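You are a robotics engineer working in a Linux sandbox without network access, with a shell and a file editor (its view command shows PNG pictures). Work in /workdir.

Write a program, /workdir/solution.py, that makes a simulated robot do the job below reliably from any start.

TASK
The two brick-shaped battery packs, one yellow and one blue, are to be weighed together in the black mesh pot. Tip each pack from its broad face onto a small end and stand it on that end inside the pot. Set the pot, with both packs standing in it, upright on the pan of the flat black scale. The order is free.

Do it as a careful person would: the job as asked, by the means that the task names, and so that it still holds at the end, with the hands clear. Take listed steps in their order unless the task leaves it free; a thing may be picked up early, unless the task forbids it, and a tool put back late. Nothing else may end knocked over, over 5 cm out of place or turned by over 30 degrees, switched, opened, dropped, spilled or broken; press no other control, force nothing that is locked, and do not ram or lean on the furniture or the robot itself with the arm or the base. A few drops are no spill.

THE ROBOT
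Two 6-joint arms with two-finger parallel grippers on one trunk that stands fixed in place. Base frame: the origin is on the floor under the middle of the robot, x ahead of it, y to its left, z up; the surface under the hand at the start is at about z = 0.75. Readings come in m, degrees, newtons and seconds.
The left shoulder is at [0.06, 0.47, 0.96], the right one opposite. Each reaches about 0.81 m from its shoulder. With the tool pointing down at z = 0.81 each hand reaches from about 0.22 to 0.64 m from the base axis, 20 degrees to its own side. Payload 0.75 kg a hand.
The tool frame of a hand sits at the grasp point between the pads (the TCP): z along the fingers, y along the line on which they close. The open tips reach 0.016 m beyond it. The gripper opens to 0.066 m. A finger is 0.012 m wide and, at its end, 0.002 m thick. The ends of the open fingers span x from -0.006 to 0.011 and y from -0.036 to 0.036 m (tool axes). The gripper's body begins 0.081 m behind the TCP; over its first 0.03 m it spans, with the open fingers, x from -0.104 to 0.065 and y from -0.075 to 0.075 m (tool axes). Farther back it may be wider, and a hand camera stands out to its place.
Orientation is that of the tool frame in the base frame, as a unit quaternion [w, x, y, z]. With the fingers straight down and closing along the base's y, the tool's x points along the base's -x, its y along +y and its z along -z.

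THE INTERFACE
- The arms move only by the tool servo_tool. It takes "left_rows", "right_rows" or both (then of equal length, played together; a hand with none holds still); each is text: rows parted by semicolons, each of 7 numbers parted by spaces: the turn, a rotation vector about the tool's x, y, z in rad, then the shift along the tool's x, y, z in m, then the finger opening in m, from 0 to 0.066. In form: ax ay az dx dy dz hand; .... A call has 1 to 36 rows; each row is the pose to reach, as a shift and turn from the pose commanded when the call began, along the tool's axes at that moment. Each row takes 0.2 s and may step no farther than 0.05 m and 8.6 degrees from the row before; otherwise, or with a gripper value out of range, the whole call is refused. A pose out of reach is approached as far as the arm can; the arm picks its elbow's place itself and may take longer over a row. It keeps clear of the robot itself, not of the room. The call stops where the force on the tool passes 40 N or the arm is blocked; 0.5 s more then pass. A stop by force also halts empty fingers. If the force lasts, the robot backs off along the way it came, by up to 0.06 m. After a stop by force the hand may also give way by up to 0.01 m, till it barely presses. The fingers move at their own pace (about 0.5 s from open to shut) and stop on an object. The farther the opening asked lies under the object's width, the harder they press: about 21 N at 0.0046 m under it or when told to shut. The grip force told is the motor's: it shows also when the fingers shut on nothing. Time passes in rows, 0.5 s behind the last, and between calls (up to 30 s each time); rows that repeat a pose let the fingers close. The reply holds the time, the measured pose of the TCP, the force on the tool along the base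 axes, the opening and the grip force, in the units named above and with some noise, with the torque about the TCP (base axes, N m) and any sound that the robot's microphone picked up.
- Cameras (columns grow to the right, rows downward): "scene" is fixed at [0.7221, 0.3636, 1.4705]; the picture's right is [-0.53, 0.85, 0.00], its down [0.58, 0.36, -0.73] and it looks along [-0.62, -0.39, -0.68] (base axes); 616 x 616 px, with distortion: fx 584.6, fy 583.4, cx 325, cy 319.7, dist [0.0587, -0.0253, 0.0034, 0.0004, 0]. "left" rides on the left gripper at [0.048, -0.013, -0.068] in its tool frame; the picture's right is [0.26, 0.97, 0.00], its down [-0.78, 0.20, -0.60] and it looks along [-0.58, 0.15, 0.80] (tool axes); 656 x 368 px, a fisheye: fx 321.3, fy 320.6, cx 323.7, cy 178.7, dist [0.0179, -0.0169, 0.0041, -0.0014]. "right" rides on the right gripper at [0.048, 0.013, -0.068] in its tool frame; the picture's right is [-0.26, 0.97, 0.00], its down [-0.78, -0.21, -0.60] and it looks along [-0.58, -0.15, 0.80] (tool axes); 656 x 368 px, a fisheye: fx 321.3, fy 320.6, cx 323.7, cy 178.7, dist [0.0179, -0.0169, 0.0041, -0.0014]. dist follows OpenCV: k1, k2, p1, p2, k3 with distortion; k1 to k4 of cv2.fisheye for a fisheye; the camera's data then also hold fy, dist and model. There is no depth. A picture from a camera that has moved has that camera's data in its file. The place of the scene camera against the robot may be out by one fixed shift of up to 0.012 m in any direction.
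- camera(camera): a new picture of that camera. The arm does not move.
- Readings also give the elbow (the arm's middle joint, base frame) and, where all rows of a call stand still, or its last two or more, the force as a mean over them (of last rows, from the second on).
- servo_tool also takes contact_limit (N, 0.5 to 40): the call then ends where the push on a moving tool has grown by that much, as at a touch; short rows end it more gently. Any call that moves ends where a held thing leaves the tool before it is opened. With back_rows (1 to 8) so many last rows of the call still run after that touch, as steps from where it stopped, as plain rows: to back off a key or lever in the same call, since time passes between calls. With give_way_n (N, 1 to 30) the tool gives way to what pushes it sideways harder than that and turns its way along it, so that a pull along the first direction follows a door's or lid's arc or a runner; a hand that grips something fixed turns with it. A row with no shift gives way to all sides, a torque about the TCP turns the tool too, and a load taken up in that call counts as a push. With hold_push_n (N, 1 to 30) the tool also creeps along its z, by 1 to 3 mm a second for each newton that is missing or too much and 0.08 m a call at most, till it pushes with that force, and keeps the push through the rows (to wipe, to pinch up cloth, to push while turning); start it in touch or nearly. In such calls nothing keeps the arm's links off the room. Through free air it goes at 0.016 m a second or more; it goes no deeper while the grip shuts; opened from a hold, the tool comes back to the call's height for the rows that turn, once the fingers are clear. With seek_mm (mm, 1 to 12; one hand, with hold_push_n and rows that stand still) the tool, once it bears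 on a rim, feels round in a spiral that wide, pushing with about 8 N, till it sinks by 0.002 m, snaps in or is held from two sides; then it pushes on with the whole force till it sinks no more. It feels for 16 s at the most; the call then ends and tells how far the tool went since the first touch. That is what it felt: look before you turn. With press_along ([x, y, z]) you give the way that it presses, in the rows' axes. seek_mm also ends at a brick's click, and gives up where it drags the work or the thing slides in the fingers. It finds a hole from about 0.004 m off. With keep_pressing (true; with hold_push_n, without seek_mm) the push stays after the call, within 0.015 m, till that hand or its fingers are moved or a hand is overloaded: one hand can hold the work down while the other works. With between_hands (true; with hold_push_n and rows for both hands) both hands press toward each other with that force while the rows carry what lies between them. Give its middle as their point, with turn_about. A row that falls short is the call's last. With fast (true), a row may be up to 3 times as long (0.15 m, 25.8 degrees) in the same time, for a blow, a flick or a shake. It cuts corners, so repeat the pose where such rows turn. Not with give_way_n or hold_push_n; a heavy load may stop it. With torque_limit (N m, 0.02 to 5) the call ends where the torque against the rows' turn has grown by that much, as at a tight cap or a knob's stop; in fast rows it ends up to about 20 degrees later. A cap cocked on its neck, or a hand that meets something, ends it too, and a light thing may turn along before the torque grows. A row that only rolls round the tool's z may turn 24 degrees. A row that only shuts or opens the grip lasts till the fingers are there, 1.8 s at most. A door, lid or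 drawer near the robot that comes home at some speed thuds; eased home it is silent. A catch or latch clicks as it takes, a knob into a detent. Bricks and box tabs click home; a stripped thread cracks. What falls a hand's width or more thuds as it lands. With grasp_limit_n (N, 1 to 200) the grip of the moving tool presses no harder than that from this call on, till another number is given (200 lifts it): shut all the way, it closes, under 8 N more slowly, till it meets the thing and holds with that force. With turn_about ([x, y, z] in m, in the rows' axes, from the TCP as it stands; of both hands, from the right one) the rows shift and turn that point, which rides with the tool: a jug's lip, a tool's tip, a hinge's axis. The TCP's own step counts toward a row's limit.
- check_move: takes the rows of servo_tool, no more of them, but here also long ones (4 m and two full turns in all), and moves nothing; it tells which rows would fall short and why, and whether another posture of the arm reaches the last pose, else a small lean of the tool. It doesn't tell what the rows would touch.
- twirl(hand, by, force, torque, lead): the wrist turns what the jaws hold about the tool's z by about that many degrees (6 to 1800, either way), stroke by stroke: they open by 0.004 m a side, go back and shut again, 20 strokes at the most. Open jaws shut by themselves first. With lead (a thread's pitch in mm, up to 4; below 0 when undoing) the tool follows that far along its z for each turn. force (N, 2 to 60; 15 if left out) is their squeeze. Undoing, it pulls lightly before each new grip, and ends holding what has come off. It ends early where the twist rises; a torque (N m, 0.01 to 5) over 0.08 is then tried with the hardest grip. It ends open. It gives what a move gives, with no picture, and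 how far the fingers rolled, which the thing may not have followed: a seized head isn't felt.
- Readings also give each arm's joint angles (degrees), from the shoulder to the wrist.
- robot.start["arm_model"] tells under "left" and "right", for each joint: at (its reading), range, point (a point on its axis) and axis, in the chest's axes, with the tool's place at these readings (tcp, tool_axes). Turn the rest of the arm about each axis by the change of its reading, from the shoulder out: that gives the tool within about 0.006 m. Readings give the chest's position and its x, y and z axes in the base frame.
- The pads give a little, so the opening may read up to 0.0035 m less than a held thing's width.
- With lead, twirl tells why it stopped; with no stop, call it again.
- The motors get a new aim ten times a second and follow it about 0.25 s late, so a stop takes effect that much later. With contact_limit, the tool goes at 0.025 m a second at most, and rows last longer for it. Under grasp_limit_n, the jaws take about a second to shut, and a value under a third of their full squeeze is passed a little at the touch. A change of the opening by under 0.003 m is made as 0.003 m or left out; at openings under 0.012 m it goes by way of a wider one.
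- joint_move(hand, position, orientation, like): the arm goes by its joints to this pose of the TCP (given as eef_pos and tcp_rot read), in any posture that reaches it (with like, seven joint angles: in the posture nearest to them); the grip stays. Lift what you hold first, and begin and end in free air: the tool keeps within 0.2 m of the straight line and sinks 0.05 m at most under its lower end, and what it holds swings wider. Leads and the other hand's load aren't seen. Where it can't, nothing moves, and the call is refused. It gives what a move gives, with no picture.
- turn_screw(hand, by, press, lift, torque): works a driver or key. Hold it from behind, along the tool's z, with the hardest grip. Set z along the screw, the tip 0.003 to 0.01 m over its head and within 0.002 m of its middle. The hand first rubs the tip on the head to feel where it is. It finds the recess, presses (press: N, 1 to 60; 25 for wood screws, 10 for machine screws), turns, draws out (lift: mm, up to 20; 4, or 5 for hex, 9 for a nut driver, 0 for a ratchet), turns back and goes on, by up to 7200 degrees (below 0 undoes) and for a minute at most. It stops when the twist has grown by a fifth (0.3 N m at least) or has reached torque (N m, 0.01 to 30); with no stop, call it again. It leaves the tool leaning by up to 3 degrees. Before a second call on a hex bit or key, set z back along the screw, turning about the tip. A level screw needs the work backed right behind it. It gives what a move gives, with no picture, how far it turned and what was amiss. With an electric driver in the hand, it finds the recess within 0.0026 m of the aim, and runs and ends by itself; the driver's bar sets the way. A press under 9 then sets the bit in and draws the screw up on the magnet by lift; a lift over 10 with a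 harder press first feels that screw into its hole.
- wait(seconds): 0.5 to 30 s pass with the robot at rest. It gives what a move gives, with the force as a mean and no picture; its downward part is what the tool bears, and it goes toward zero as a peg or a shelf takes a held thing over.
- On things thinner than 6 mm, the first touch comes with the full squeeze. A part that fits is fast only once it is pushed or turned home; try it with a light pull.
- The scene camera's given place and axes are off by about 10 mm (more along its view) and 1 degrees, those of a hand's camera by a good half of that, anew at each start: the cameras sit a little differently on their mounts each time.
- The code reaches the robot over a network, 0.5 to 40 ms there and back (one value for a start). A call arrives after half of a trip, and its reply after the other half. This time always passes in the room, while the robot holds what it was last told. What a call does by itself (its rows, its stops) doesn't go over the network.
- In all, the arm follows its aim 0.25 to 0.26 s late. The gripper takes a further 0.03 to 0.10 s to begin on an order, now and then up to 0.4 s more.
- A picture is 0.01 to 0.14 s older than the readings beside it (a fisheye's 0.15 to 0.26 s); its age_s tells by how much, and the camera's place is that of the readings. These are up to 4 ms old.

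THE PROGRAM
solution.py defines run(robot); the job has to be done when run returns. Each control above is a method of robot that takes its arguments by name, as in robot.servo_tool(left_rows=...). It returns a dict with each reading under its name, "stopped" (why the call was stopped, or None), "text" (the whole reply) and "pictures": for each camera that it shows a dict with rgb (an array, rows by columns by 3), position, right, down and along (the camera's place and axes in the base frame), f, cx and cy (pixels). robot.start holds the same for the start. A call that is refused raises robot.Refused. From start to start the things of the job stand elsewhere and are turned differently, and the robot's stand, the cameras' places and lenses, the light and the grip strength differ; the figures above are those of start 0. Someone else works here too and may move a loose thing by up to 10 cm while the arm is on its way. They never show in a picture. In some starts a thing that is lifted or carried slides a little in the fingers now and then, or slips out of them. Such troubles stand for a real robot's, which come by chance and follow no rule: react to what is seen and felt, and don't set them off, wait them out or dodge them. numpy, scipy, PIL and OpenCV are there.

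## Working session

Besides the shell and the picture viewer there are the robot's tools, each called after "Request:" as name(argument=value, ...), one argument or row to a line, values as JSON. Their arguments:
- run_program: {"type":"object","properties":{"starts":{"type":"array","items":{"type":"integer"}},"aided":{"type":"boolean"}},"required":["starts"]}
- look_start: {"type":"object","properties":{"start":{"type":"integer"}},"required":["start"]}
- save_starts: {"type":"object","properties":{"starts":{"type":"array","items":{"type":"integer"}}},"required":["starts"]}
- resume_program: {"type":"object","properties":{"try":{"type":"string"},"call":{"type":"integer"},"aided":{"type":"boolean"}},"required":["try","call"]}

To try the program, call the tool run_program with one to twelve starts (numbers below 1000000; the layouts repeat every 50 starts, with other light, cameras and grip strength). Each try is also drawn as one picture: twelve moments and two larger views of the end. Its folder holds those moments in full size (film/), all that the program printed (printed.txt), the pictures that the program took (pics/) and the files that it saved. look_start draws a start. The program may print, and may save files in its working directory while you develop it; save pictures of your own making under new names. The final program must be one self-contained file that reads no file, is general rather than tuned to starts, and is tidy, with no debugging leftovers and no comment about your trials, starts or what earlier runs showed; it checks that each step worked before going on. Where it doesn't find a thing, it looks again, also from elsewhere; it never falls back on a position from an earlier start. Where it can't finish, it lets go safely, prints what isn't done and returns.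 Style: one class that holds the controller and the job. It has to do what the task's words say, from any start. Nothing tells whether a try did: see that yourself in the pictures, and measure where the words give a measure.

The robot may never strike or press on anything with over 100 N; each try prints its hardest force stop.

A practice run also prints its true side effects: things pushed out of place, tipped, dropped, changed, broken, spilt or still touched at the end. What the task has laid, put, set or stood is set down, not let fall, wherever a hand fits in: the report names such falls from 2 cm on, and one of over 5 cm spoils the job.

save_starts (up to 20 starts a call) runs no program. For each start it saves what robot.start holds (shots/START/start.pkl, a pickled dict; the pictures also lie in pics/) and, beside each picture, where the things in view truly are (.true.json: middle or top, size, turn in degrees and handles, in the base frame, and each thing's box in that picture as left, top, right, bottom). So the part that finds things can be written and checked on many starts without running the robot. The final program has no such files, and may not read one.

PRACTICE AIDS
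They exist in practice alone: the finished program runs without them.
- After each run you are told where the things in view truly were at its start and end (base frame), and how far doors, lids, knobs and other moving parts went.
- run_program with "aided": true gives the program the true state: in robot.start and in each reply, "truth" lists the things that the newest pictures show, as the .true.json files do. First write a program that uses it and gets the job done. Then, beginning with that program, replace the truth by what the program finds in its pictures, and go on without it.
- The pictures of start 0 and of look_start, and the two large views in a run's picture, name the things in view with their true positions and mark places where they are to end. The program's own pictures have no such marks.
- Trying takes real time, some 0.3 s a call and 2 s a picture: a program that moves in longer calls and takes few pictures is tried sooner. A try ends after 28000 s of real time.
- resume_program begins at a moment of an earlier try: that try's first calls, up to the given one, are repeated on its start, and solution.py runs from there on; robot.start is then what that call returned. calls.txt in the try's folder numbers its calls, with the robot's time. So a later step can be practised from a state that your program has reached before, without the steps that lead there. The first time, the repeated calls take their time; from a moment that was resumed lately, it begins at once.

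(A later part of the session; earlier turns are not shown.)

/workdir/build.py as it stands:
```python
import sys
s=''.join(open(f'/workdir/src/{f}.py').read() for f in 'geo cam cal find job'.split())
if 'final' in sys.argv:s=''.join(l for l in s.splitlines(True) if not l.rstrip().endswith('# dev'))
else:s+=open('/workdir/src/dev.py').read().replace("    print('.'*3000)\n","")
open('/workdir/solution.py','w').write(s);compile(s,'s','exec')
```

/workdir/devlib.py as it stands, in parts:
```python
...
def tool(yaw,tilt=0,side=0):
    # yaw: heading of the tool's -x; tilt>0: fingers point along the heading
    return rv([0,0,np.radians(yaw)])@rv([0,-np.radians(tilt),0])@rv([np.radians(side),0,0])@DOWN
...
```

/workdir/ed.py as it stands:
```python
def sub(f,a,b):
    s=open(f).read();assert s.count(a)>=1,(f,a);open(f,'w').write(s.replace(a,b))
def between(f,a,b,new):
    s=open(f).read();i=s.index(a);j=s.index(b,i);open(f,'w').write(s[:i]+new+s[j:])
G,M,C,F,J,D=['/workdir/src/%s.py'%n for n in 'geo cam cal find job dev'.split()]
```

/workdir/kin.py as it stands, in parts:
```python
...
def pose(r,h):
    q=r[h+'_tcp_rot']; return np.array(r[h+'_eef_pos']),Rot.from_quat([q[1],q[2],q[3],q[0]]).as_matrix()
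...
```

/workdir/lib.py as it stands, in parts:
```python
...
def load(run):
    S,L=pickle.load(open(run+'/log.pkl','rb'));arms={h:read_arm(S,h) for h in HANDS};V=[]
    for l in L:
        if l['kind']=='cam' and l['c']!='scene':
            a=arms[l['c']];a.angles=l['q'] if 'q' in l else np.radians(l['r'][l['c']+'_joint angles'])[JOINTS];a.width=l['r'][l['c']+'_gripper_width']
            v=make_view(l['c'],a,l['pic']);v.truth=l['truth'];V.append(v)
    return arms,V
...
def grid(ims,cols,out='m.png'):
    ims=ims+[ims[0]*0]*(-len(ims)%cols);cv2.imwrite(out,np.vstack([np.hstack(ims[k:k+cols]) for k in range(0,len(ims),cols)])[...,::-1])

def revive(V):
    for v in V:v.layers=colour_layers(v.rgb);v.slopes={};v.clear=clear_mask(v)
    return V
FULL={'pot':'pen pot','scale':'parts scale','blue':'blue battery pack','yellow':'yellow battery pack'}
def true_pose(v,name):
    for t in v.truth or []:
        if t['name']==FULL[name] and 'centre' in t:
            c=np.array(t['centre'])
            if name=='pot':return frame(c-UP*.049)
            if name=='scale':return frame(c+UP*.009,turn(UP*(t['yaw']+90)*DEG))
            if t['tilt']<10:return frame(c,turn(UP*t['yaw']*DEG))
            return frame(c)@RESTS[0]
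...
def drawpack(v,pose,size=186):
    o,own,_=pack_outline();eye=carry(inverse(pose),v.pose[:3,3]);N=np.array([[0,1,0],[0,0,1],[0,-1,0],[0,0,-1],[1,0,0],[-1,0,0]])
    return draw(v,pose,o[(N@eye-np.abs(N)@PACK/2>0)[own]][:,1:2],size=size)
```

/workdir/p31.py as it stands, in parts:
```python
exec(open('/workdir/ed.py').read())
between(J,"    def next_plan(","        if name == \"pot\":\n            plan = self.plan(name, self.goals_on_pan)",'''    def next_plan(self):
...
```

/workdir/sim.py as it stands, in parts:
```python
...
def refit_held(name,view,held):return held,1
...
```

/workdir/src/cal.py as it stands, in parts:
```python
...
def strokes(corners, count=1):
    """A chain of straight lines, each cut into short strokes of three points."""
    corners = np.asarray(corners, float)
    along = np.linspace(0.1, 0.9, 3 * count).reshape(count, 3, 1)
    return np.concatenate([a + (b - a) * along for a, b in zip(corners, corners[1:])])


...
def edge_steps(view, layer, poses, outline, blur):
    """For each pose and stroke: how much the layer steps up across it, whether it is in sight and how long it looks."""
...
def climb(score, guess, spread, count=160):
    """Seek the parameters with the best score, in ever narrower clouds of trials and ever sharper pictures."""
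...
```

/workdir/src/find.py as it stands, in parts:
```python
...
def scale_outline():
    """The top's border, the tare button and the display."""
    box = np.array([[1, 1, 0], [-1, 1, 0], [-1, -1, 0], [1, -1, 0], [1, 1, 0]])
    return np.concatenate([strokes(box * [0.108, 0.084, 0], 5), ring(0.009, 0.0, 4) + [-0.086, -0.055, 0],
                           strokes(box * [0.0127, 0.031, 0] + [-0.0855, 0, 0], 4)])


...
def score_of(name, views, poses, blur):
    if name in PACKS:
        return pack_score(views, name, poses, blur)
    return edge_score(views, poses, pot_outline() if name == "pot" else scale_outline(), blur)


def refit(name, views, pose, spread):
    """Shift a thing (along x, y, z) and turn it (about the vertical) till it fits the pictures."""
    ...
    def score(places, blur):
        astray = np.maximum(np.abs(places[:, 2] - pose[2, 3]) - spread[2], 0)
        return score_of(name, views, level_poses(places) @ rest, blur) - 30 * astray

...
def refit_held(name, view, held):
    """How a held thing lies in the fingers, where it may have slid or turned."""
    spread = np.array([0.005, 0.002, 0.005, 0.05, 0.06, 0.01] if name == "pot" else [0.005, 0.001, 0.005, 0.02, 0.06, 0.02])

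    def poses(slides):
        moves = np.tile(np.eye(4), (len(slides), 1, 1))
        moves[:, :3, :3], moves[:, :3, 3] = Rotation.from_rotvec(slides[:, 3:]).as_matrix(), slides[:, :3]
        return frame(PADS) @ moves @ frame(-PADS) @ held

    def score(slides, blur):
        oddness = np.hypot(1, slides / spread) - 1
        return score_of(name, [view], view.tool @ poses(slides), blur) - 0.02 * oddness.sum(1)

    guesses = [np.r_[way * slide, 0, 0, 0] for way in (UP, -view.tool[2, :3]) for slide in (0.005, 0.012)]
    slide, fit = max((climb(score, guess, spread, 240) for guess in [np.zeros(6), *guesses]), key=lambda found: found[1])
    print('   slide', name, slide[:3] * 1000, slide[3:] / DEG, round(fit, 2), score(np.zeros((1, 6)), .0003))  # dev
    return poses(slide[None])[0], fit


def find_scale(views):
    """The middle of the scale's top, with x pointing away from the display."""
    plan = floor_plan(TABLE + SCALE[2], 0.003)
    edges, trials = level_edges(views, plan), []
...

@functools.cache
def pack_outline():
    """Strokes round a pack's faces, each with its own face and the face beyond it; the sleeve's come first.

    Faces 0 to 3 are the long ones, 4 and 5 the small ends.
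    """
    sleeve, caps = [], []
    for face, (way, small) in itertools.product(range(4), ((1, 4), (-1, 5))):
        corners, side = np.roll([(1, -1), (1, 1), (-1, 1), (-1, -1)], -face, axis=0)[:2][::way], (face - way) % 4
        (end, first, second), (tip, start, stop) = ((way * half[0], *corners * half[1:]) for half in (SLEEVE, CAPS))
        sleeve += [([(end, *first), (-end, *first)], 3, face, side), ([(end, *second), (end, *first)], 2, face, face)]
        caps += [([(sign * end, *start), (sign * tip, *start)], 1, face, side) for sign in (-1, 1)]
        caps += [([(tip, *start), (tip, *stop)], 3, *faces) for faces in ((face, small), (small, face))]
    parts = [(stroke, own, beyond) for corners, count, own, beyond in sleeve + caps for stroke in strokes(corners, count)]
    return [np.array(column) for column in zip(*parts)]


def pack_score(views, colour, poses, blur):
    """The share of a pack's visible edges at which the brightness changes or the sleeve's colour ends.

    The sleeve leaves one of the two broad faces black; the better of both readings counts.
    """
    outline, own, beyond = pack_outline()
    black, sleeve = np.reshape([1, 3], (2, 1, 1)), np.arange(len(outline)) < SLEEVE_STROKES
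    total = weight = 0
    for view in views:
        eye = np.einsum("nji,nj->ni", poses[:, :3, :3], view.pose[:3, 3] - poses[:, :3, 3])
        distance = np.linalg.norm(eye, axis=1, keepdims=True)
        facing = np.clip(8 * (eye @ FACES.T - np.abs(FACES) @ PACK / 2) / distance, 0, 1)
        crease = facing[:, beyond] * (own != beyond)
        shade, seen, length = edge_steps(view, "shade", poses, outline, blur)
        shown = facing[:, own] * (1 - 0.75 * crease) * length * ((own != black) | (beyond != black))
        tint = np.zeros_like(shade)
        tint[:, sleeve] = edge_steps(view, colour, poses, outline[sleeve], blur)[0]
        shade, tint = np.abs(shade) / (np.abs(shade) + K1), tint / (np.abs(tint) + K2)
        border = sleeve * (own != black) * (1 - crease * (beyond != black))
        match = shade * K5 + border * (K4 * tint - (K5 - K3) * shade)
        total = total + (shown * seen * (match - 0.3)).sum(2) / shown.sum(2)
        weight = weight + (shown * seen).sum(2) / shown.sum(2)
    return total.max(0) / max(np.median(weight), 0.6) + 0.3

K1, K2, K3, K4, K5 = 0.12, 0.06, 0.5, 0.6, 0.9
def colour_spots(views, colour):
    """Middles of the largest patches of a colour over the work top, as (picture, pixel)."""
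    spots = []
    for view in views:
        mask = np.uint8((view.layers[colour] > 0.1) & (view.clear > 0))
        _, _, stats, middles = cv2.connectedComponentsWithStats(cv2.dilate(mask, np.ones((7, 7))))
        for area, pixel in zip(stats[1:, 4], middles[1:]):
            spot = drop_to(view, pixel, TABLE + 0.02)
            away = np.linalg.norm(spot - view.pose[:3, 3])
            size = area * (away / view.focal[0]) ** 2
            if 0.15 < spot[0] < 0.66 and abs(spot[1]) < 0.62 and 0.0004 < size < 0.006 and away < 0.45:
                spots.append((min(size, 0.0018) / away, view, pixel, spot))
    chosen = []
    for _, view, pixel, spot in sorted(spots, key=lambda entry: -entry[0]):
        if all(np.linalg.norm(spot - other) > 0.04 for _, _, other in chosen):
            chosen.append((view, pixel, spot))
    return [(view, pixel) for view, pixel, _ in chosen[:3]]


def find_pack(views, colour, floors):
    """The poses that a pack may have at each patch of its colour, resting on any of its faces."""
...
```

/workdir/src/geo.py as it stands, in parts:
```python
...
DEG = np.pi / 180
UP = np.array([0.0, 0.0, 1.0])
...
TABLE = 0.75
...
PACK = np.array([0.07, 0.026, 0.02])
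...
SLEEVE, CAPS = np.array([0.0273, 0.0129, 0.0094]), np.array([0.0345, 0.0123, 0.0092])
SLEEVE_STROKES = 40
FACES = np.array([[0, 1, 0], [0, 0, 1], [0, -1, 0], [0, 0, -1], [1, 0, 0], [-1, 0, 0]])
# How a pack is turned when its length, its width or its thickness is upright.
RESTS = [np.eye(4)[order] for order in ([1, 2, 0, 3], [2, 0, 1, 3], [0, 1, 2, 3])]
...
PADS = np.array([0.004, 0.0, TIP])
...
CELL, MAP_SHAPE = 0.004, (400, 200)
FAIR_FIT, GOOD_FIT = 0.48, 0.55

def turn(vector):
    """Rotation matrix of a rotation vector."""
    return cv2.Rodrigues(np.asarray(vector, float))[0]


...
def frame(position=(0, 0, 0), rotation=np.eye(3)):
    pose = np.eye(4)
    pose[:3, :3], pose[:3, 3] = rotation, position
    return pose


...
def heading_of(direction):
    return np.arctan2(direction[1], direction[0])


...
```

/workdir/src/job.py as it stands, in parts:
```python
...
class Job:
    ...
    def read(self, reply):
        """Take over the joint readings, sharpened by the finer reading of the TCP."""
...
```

View /workdir/m.png

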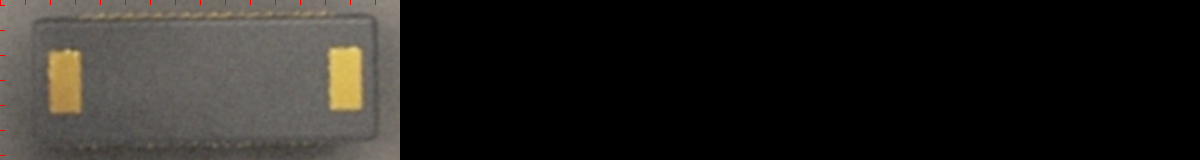

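```bash
cd /workdir && cat > p32.py <<'EOF'
exec(open('/workdir/ed.py').read())
between(F,"@functools.cache\ndef pack_outline","def colour_spots(",'''@functools.cache
def pack_outline():
    """Strokes round a pack's faces and contacts, each with its own face and the face beyond it; the sleeve's first.

    Faces 0 to 3 are the long ones, 4 and 5 the small ends.
    """
    sleeve, caps = [], []
    for face, (way, small) in itertools.product(range(4), ((1, 4), (-1, 5))):
        corners = np.roll([(1, -1), (1, 1), (-1, 1), (-1, -1)], -face, axis=0)[:2][::way]
        side = (face - way) % 4
        end, first, second = way * SLEEVE[0], *corners * SLEEVE[1:]
        tip, start, stop = way * CAPS[0], *corners * CAPS[1:]
        sleeve += [([(end, *first), (-end, *first)], 3, face, side), ([(end, *second), (end, *first)], 2, face, face)]
        caps += [([(sign * end, *start), (sign * tip, *start)], 1, face, side) for sign in (-1, 1)]
        caps += [([(tip, *start), (tip, *stop)], 3, *faces) for faces in ((face, small), (small, face))]
        if face in BROAD_FACES:
            caps.append((BOX * [0.0031, 0.0062, 0] + [way * 0.028, 0, 0] + FACES[face] * PACK / 2, 1, face, face))
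    parts = [(stroke, *faces) for corners, count, *faces in sleeve + caps for stroke in strokes(corners, count)]
    return [np.array(column) for column in zip(*parts)]


def pack_score(views, colour, poses, blur):
    """The share of a pack's visible edges at which the brightness changes or the sleeve's colour ends.

    The sleeve leaves one of the two broad faces black, with two contacts on it; the better of both readings counts.
    """
    outline, own, beyond = pack_outline()
    black, sleeve = np.reshape(BROAD_FACES, (2, 1, 1)), np.arange(len(outline)) < SLEEVE_STROKES
    present = (own != beyond) | ((own == black) != sleeve)
    total = weight = 0
    for view in views:
        eye = np.einsum("nji,nj->ni", poses[:, :3, :3], view.pose[:3, 3] - poses[:, :3, 3])
        distance = np.linalg.norm(eye, axis=1, keepdims=True)
        facing = np.clip(8 * (eye @ FACES.T - np.abs(FACES) @ PACK / 2) / distance, 0, 1)
        crease = facing[:, beyond] * (own != beyond)
        shade, seen, length = edge_steps(view, "shade", poses, outline, blur)
        shown = facing[:, own] * (1 - 0.75 * crease) * length * present
        tint = np.zeros_like(shade)
        tint[:, sleeve] = edge_steps(view, colour, poses, outline[sleeve], blur)[0]
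        shade, tint = np.abs(shade) / (np.abs(shade) + 0.12), tint / (np.abs(tint) + 0.06)
        coloured = sleeve * (own != black) * (1 - crease * (beyond != black))
        match = 0.9 * shade + coloured * (0.6 * tint - 0.4 * shade)
        total = total + (shown * seen * (match - 0.3)).sum(2) / shown.sum(2)
        weight = weight + (shown * seen).sum(2) / shown.sum(2)
    return total.max(0) / max(np.median(weight), 0.6) + 0.3


''')
sub(F,'''    box = np.array([[1, 1, 0], [-1, 1, 0], [-1, -1, 0], [1, -1, 0], [1, 1, 0]])
''','')
sub(F,"strokes(box *","strokes(BOX *")
sub(F,"0.0004 < size","0.00025 < size")
sub(G,"SLEEVE_STROKES = 40\n","SLEEVE_STROKES = 40\nBOX = np.array([[1, 1, 0], [-1, 1, 0], [-1, -1, 0], [1, -1, 0], [1, 1, 0]])\n")
sub(G,"# How a pack is turned","BROAD_FACES = (1, 3)\n# How a pack is turned")
sub(G,"FAIR_FIT, GOOD_FIT = 0.48, 0.55","FAIR_FIT, GOOD_FIT, SURE_FIT = 0.45, 0.55, 0.62")
between(F,"    def score(slides, blur):","    print('   slide'",'''    def score(slides, blur):
        oddness = np.log1p((slides / spread) ** 2).sum(1)
        return score_of(name, [view], view.tool @ poses(slides), blur) - 0.011 * oddness

    shifts = [np.zeros(3)] + [way * length for way in (UP, -view.tool[2, :3]) for length in (0.005, 0.012)]
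    found = []
    for swings in ([0.0], [-0.2, 0.2], [-0.4, 0.4, -0.6, 0.6, -0.8, 0.8]):
        found += [climb(score, np.r_[shift, 0, angle, 0], spread, 240)
                  for angle in swings for shift in shifts[::2 if angle else 1]]
        slide, fit = max(found, key=lambda entry: entry[1])
        if fit > GOOD_FIT:
            break
''')
EOF
python p32.py && python build.py && python e13.py 019 018_start1[3579] 017; python - <<'EOF'
import os,sys
os.environ['PARTS']='geo cam cal find job'
exec(open('/workdir/lib.py').read())
arms,V,things,moves,cl=pickle.load(open('runs/019_start26/job.pkl','rb'));byn={v.n:v for v in V}
v=revive([byn[182]])[0];t=time.time();h,f=refit_held('yellow',v,v.held);print(time.time()-t);ims=[drawpack(v,v.tool@h,300),drawpack(v,v.tool@v.held,300)]
for n in(194,196,198,200,202):
    v=revive([byn[n]])[0];p=true_pose(v,'yellow');p=frame(p[:3,3],turn(UP*102*DEG));r=refit('yellow',[v],p,[.008,.008,.004,.4]);print(n,r.fit,[round(x.fit,2) for x in find_pack([v],'yellow',lambda *a:[TABLE])]);ims.append(drawpack(v,r.pose,300))
grid(ims,4)
EOF
```

```text
017_start1 92 pot [-3.63 -0.82 -0.21] [2.99 0.78 0.86] gauge [-3.58 -0.95  0.22] 0.52
017_start12 126 tip [ 0.82  1.44 -0.02] [ 0.08 -4.36 -1.35] gauge [ 0.58 -0.17  1.16] 0.63
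017_start6 104 pot [-2.46  3.33 14.2 ] [-0.69  1.4   0.77] gauge [-0.74  0.42 -0.84] 0.59
017_start6 125 pot [-1.91  4.87  0.21] [-1.41  1.11  0.01] gauge [-0.74  0.42 -0.84] 0.68
017_start8 109 pot [-0.2   4.48 -0.8 ] [-2.82 -0.86 -0.41] gauge [-2.75 -1.7  -0.21] 0.64
018_start15 155 tip [ 2.05  8.61 13.67] [ 5.29  0.21 -0.69] gauge [3.51 1.92 0.85] 0.58
019_start14 94 pot [ 1.67  1.97 19.92] [2.18 4.43 0.3 ] gauge [3.9  4.61 0.37] 0.70
019_start22 172 tip [12.04 -1.07 -0.28] [6.12 9.55 1.55] gauge [12.    0.09  0.23] 0.54
019_start23 95 pot [-5.88  0.67 -1.3 ] [-2.64 -1.39 -1.06] gauge [-4.43 -3.41 -0.2 ] 0.55
019_start24 193 top [-4.51 -1.74  2.24] [-4.25 -2.27 -5.57] gauge [-2.25 -3.32  3.87] 0.63
019_start26 92 pot [-4.83  6.7   1.62] [-2.46  2.05  0.8 ] gauge [-3.16  1.13 -1.23] 0.71
019_start26 182 tip [-10.45  19.28  15.28] [-9.85 17.39 -0.36] gauge [-3.16  1.13 -1.23] 0.38
pot 28 mean [1.05 0.65 2.49 0.71 1.71 4.96 0.62]  max  [ 4.93  2.51 19.92  1.9   5.94 19.85  0.72] minfit 0.50
tip 39 mean [2.17 2.42 1.95 0.8  2.43 3.05 0.62]  max  [31.95 31.62 15.28  1.88 14.36 16.95  0.84] minfit 0.38
top 53 mean [0.57 1.03 1.69 1.33 1.45 2.47 0.66]  max  [1.89 3.21 5.26 5.57 5.5  7.83 0.8 ] minfit 0.56
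   slide yellow [12.33  0.35  9.78] [ 0.25 -0.32 -0.31] 0.38 [0.18]
3.9326775074005127
194 0.6615891110872529 [np.float64(0.36), np.float64(0.51), np.float64(0.66)]
196 0.6297097108240157 [np.float64(0.41), np.float64(0.5), np.float64(0.63)]
198 0.5968091817509911 []
200 0.6989399553499822 [np.float64(0.33), np.float64(0.44), np.float64(0.7)]
202 0.5911515267980884 []
```

View /workdir/m.png

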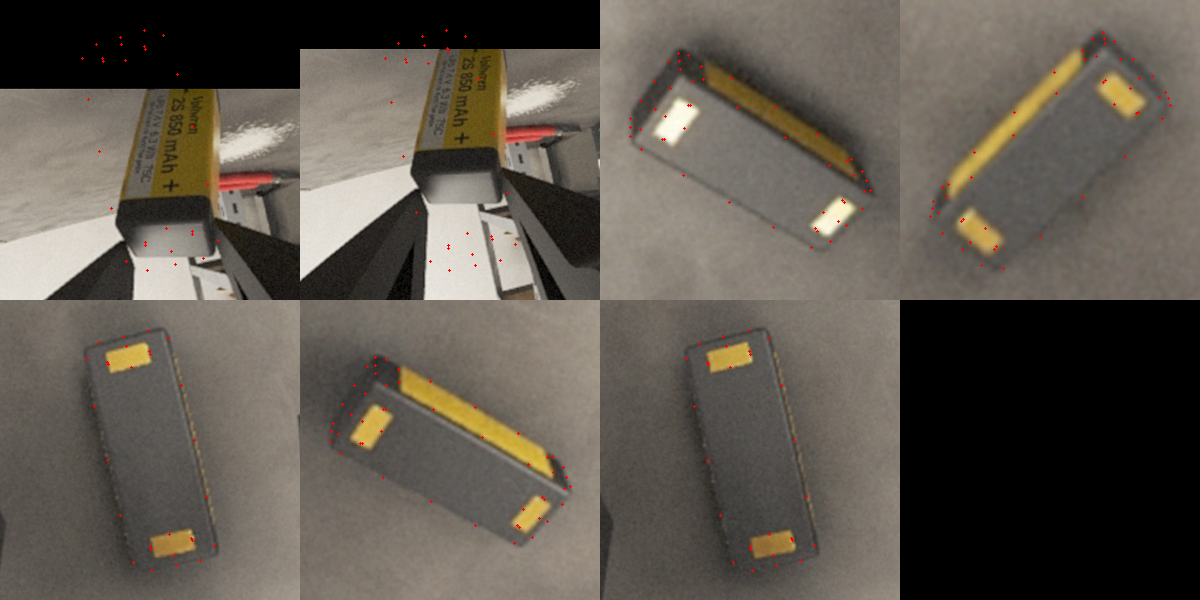

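```bash
cd /workdir && python - <<'EOF'
import os,sys
os.environ['PARTS']='geo cam cal find job'
exec(open('/workdir/lib.py').read())
arms,V,things,moves,cl=pickle.load(open('runs/019_start26/job.pkl','rb'));byn={v.n:v for v in V}
v=revive([byn[182]])[0];held=v.held
def poses(slides):
    moves = np.tile(np.eye(4), (len(slides), 1, 1))
    moves[:, :3, :3], moves[:, :3, 3] = Rotation.from_rotvec(slides[:, 3:]).as_matrix(), slides[:, :3]
    return frame(PADS) @ moves @ frame(-PADS) @ held
sc=lambda s,b:score_of('yellow',[v],v.tool@poses(s),b)
print(held,v.tool[2,:3]);R=[]
for a in(-.55,.55):
  for dx in(0,.01,.02):
    for dz in(-.01,0,.01,.02):
        s,f=climb(sc,np.array([dx,0,dz,0,a,0]),np.array([0.005, 0.001, 0.005, 0.02, 0.06, 0.02]),240);R.append((f,s))
R.sort(key=lambda r:-r[0]);ims=[]
for f,s in R[:4]:p=v.tool@poses(s[None])[0];print(f,s[:3]*1000,s[3:]/DEG,p[:3,3]*1000,np.degrees(np.arccos(p[2,2])));ims.append(drawpack(v,p,300))
grid(ims,4)
arms,V,things,moves,cl=pickle.load(open('runs/019_start22/job.pkl','rb'))
EOF
grep -v "^ *\.\?$" runs/019_start22/printed.txt | cut -c1-150 | grep "err" | head -50;  grep -h -B3 "held thing left" runs/01[4-9]*/printed.txt | grep gripped | sort | uniq -c
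```

```text
[[-0.86 -0.01  0.51  0.02]
 [-0.    1.    0.02  0.  ]
 [-0.51  0.01 -0.86  0.02]
 [ 0.    0.    0.    1.  ]] [-0.85 -0.   -0.52]
0.46513469840417954 [24.11  1.22 10.44] [ -0.04 -24.71   0.01] [ 441.11 -390.52  782.66] 113.75999453017124
0.4327653841809842 [24.68  0.77 15.74] [ 2.51 33.59  0.9 ] [ 439.53 -382.79  784.49] 55.52362130525318
0.43039677608609017 [24.49  1.05 16.1 ] [ 0.83 32.99  0.  ] [ 439.66 -383.26  784.36] 56.07757483079348
0.4247863465783235 [19.86  1.74  0.38] [ -1.35 -35.44  -0.9 ] [ 440.92 -386.61  792.05] 124.49135890098137
  #84 t135 find [] scale [ 412 -169  768] up 2 fit 0.75 err [12.   0.1  0.2] tilt 0
  #84 t135 find [0.44] pot [378  85 750] up 2 fit 0.67 err [11.1  0.8  0.8] tilt 0
  #84 t135 find [0.62 0.49] blue [441 303 761] up 2 fit 0.75 err [9.4 1.3 1.7] tilt 0
  #84 t135 find [0.58 0.41] yellow [ 317 -316  761] up 2 fit 0.70 err [12.8  0.   1.5] tilt 0
  #84 t135 found scale [ 411 -170  767] up 2 fit 0.75 err [12.  -0.1 -0.9] tilt 0
  #84 t135 found pot [378  85 749] up 2 fit 0.68 err [11.   0.7 -0.4] tilt 0
  #84 t135 found blue [441 303 760] up 2 fit 0.75 err [9.5 1.4 0.1] tilt 0
  #84 t135 found yellow [ 317 -316  760] up 2 fit 0.70 err [12.9  0.   0.2] tilt 0
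  #86 t169 confirm pot [376  85 751] up 2 fit 0.65 err [10.   0.3  1.6] tilt 0
  #88 t172 near pot [378  85 749] up 2 fit 0.56 err [11.5  0.9 -0.9] tilt 0
  #92 t182 nominal pot [ 430 -167  792] up 2 fit 0.00 err [13.1  1.  -1.8] tilt 1
  #92 t182 held pot [ 433 -169  792] up 2 fit 0.56 err [14.9  0.  -1. ] tilt 1
  #100 t196 confirm pot [ 427 -167  768] up 2 fit 0.72 err [11.7  0.8  0.1] tilt 0
  #100 t196 confirm scale [ 411 -169  766] up 2 fit 0.50 err [11.6  0.  -1. ] tilt 0
  #102 t200 confirm scale [ 411 -169  768] up 2 fit 0.62 err [11.5  0.3  0.4] tilt 0
  #105 t213 confirm blue [441 304 761] up 2 fit 0.78 err [9.7 2.1 1.4] tilt 0
  #107 t216 near blue [441 304 761] up 2 fit 0.78 err [9.7 2.  1.2] tilt 0
  #112 t226 nominal blue [359   0 809] up 0 fit 0.00 err [10.6  1.5 -0.3] tilt 90
  #112 t226 held blue [359   0 809] up 0 fit 0.61 err [11.   2.8 -0.7] tilt 90
  #120 t242 confirm blue [361   0 788] up 0 fit 0.73 err [11.4  4.4  3.7] tilt 90
  #124 t258 confirm blue [362  -3 786] up 0 fit 0.74 err [12.2  0.2  1.2] tilt 90
  #126 t261 near blue [360  -3 784] up 0 fit 0.64 err [10.6  0.5 -0.2] tilt 90
  #131 t272 nominal blue [ 367 -211  921] up 0 fit 0.00 err [10.9 -0.5 -0.8] tilt 90
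  #131 t272 held blue [ 368 -212  919] up 0 fit 0.60 err [11.1 -1.2 -2.7] tilt 90
  #131 t272 confirm pot [ 429 -167  765] up 2 fit 0.70 err [13.4  0.9 -2.8] tilt 0
  #135 t277 nominal blue [ 440 -181  904] up 0 fit 0.00 err [11.5 -0.5 -2.2] tilt 90
  #145 t293 confirm pot [ 430 -167  769] up 2 fit 0.71 err [11.2  0.1  1.3] tilt 0
  #145 t293 confirm blue [ 442 -178  805] up 0 fit 0.58 err [11.2  0.  -1.9] tilt 90
  #147 t300 confirm yellow [ 316 -317  760] up 2 fit 0.76 err [11.5 -0.4  0.1] tilt 0
  #149 t302 near yellow [ 317 -316  758] up 2 fit 0.82 err [12.2  0.  -1.2] tilt 0
  #154 t313 nominal yellow [ 408 -357  784] up 2 fit 0.00 err [10.6 -0.5 -1.6] tilt 1
  #154 t313 held yellow [ 409 -356  785] up 2 fit 0.77 err [11.5  0.2 -0.4] tilt 1
  #163 t327 confirm yellow [ 408 -358  761] up 2 fit 0.79 err [11.  -0.2  1.5] tilt 0
  #165 t331 confirm yellow [ 409 -357  760] up 2 fit 0.77 err [12.1  0.1  0.4] tilt 0
  #167 t334 near yellow [ 409 -357  759] up 2 fit 0.77 err [12.3  0.2 -0.4] tilt 0
  #172 t346 nominal yellow [ 449 -356  809] up 0 fit 0.00 err [12.  -1.1 -0.3] tilt 91
  #172 t346 held yellow [ 449 -356  809] up 0 fit 0.60 err [12.4 -1.  -0.2] tilt 91
  #181 t362 confirm yellow [ 449 -359  786] up 0 fit 0.69 err [14.4 -0.7  1.3] tilt 90
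  #183 t368 confirm yellow [ 448 -359  782] up 0 fit 0.71 err [13.4 -0.4 -2.1] tilt 90
  #185 t371 near yellow [ 447 -359  783] up 0 fit 0.64 err [13.  -0.6 -1.6] tilt 90
  #189 t381 nominal yellow [ 466 -132  922] up 0 fit 0.00 err [11.1  1.9 -1.9] tilt 90
  #189 t381 held yellow [ 466 -132  923] up 0 fit 0.72 err [11.5  1.2 -0. ] tilt 90
  #189 t381 confirm pot [ 429 -166  766] up 2 fit 0.73 err [10.5  1.3 -1.9] tilt 0
  #193 t386 nominal yellow [ 416 -154  906] up 0 fit 0.00 err [11.3  0.7 -0.6] tilt 89
  #204 t403 confirm pot [ 428 -163  768] up 2 fit 0.70 err [11.6  1.1  0.3] tilt 0
  #204 t403 confirm scale [ 411 -168  767] up 2 fit 0.50 err [11.8  1.6 -0.2] tilt 0
  #204 t403 confirm blue [ 442 -175  803] up 0 fit 0.62 err [11.6  0.4 -4. ] tilt 90
  #204 t403 confirm yellow [ 414 -151  804] up 0 fit 0.67 err [10.5  0.6 -2.3] tilt 90
  #206 t407 confirm scale [ 410 -169  767] up 2 fit 0.63 err [10.8  0.5 -1. ] tilt 0
      1    gripped 0.0189
      2    gripped 0.019
      3    gripped 0.0191
      1    gripped 0.0192
      1    gripped 0.025
      3    gripped 0.0251
      1    gripped 0.0253
```

View /workdir/m.png

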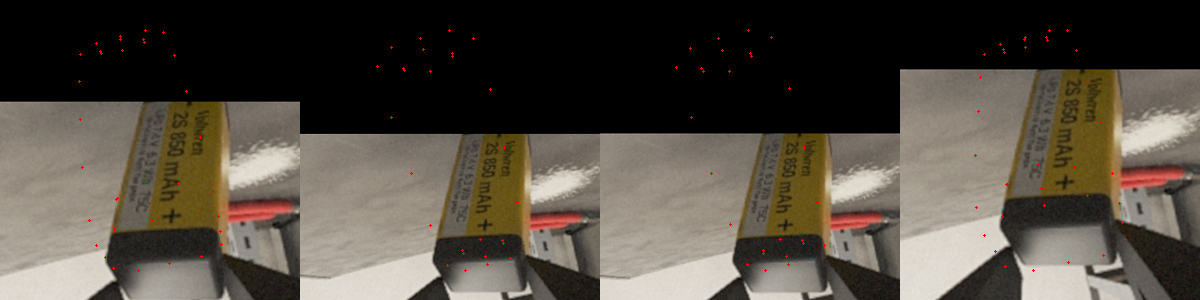

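```bash
cd /workdir && python - <<'EOF'
import os,sys
os.environ['PARTS']='geo cam cal find job'
exec(open('/workdir/lib.py').read())
arms,V,things,moves,cl=pickle.load(open('runs/019_start26/job.pkl','rb'));byn={v.n:v for v in V}
v=revive([byn[182]])[0];held=v.held
print([t for t in v.truth if t['name']==FULL['yellow']]);print(v.tool, np.degrees(heading_of(v.tool[:3,2])))
def poses(slides):
    moves = np.tile(np.eye(4), (len(slides), 1, 1))
    moves[:, :3, :3], moves[:, :3, 3] = Rotation.from_rotvec(slides[:, 3:]).as_matrix(), slides[:, :3]
    return frame(PADS) @ moves @ frame(-PADS) @ held
sc=lambda s,b:score_of('yellow',[v],v.tool@poses(s),b)
ims=[]
s=np.array([.010,0,.019,0,-.55,0])
for k in range(3):
    p=v.tool@poses(s[None])[0];print(sc(s[None],.0003),sc(s[None],.001),s[:3]*1000,s[3:]/DEG,p[:3,3]*1000,np.degrees(np.arccos(p[2,2])));ims.append(drawpack(v,p,400))
    s,f=climb(sc,s,np.array([0.003, 0.002, 0.003, 0.03, 0.06, 0.06]),240)
grid(ims,3)
EOF
```

```text
[{'name': 'yellow battery pack', 'centre': [0.45, -0.408, 0.794], 'size': [0.07, 0.026, 0.02], 'yaw': 126.0, 'tilt': 121, 'foot_top_z': [0.757, 0.831]}]
[[-0.09  0.98  0.15  0.44]
 [ 0.51  0.17 -0.84 -0.38]
 [-0.85 -0.   -0.52  0.83]
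 [ 0.    0.    0.    1.  ]] -79.97072579257056
[0.29] [0.41] [10.  0. 19.] [  0.   -31.51   0.  ] [ 442.73 -406.73  790.49] 120.55967061253527
[0.41] [0.51] [10.62  1.29 15.52] [ -0.41 -32.04   4.23] [ 444.35 -403.23  791.84] 120.9112567316909
[0.55] [0.64] [11.16  4.62 12.92] [ -2.48 -31.31   9.02] [ 448.35 -399.83  792.84] 119.81546122112665
```

View /workdir/m.png

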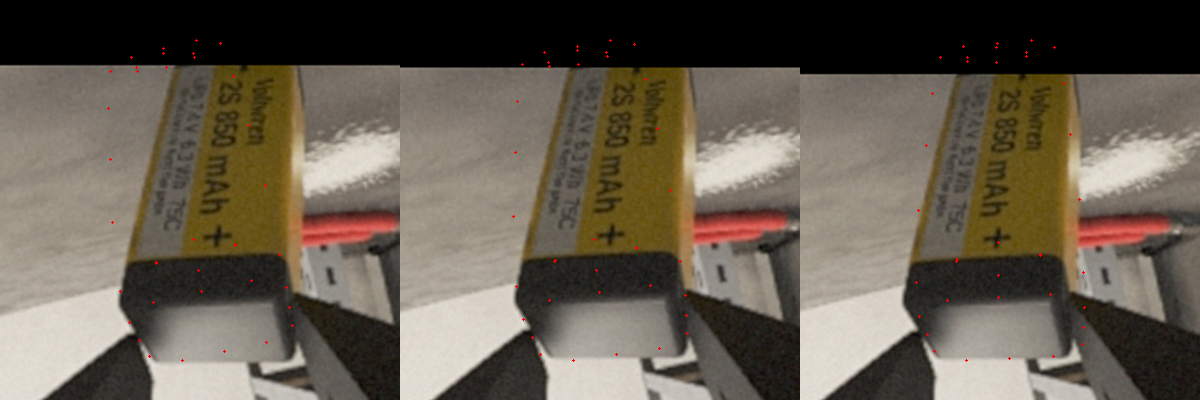

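```bash
cd /workdir && python - <<'EOF'
import os,sys,io,contextlib
os.environ['PARTS']='geo cam cal find job'
exec(open('/workdir/lib.py').read())
ims=[]
for run,n in(('019_start22',172),('017_start12',126),('018_start15',155),('019_start24',193)):
    arms,V,things,moves,cl=pickle.load(open(f'runs/{run}/job.pkl','rb'));byn={v.n:v for v in V}
    v=revive([byn[n]])[0];h,f=refit_held(v.heldname,v,v.held)
    old=[t for t in things if t[0]=='held' and t[4]==[n]][0]
    print(old[3],[score_of(v.heldname,[v],p[None],b)[0].round(2) for p in(old[2],v.tool@h) for b in(.0003,.0006)])
    ims+=[drawpack(v,old[2],330),drawpack(v,v.tool@h,330)]
grid(ims,4)
EOF
```

```text
   slide yellow [-7.63 -0.24 10.3 ] [0.31 1.99 0.03] 0.54 [0.45]
0.5966773438102422 [np.float64(0.5), np.float64(0.54), np.float64(0.57), np.float64(0.57)]
   slide blue [-1.55  0.35  5.18] [-0.43 -2.28 -0.42] 0.63 [0.32]
0.6400078782887394 [np.float64(0.66), np.float64(0.7), np.float64(0.65), np.float64(0.7)]
   slide yellow [ 9.04  1.49 11.84] [ -0.85 -14.3    0.98] 0.58 [0.18]
0.5305804658973653 [np.float64(0.57), np.float64(0.62), np.float64(0.67), np.float64(0.71)]
   slide yellow [-2.4  -0.61  7.45] [-0.67  0.06 -0.28] 0.63 [0.56]Traceback (most recent call last):
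  File "<stdin>", line 8, in <module>
IndexError: list index out of range
```

View /workdir/m.png

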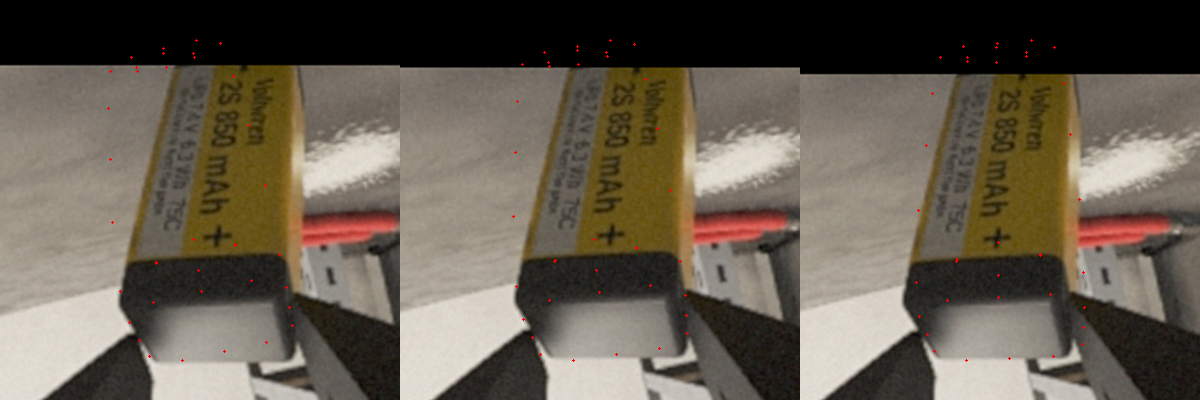

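```bash
cd /workdir && python - <<'EOF'
import os,sys,io,contextlib
os.environ['PARTS']='geo cam cal find job'
exec(open('/workdir/lib.py').read())
ims=[]
for run,n in(('019_start22',172),('017_start12',126),('018_start15',155)):
    arms,V,things,moves,cl=pickle.load(open(f'runs/{run}/job.pkl','rb'));byn={v.n:v for v in V}
    v=revive([byn[n]])[0];h,f=refit_held(v.heldname,v,v.held)
    old=[t for t in things if t[0]=='held' and t[4]==[n]][0]
    ims+=[drawpack(v,old[2],400),drawpack(v,v.tool@h,400)]
grid(ims[::2]+ims[1::2],3)
EOF
```

```text
   slide yellow [-7.63 -0.24 10.3 ] [0.31 1.99 0.03] 0.54 [0.45]
   slide blue [-1.55  0.35  5.18] [-0.43 -2.28 -0.42] 0.63 [0.32]
   slide yellow [ 9.04  1.49 11.84] [ -0.85 -14.3    0.98] 0.58 [0.18]
```

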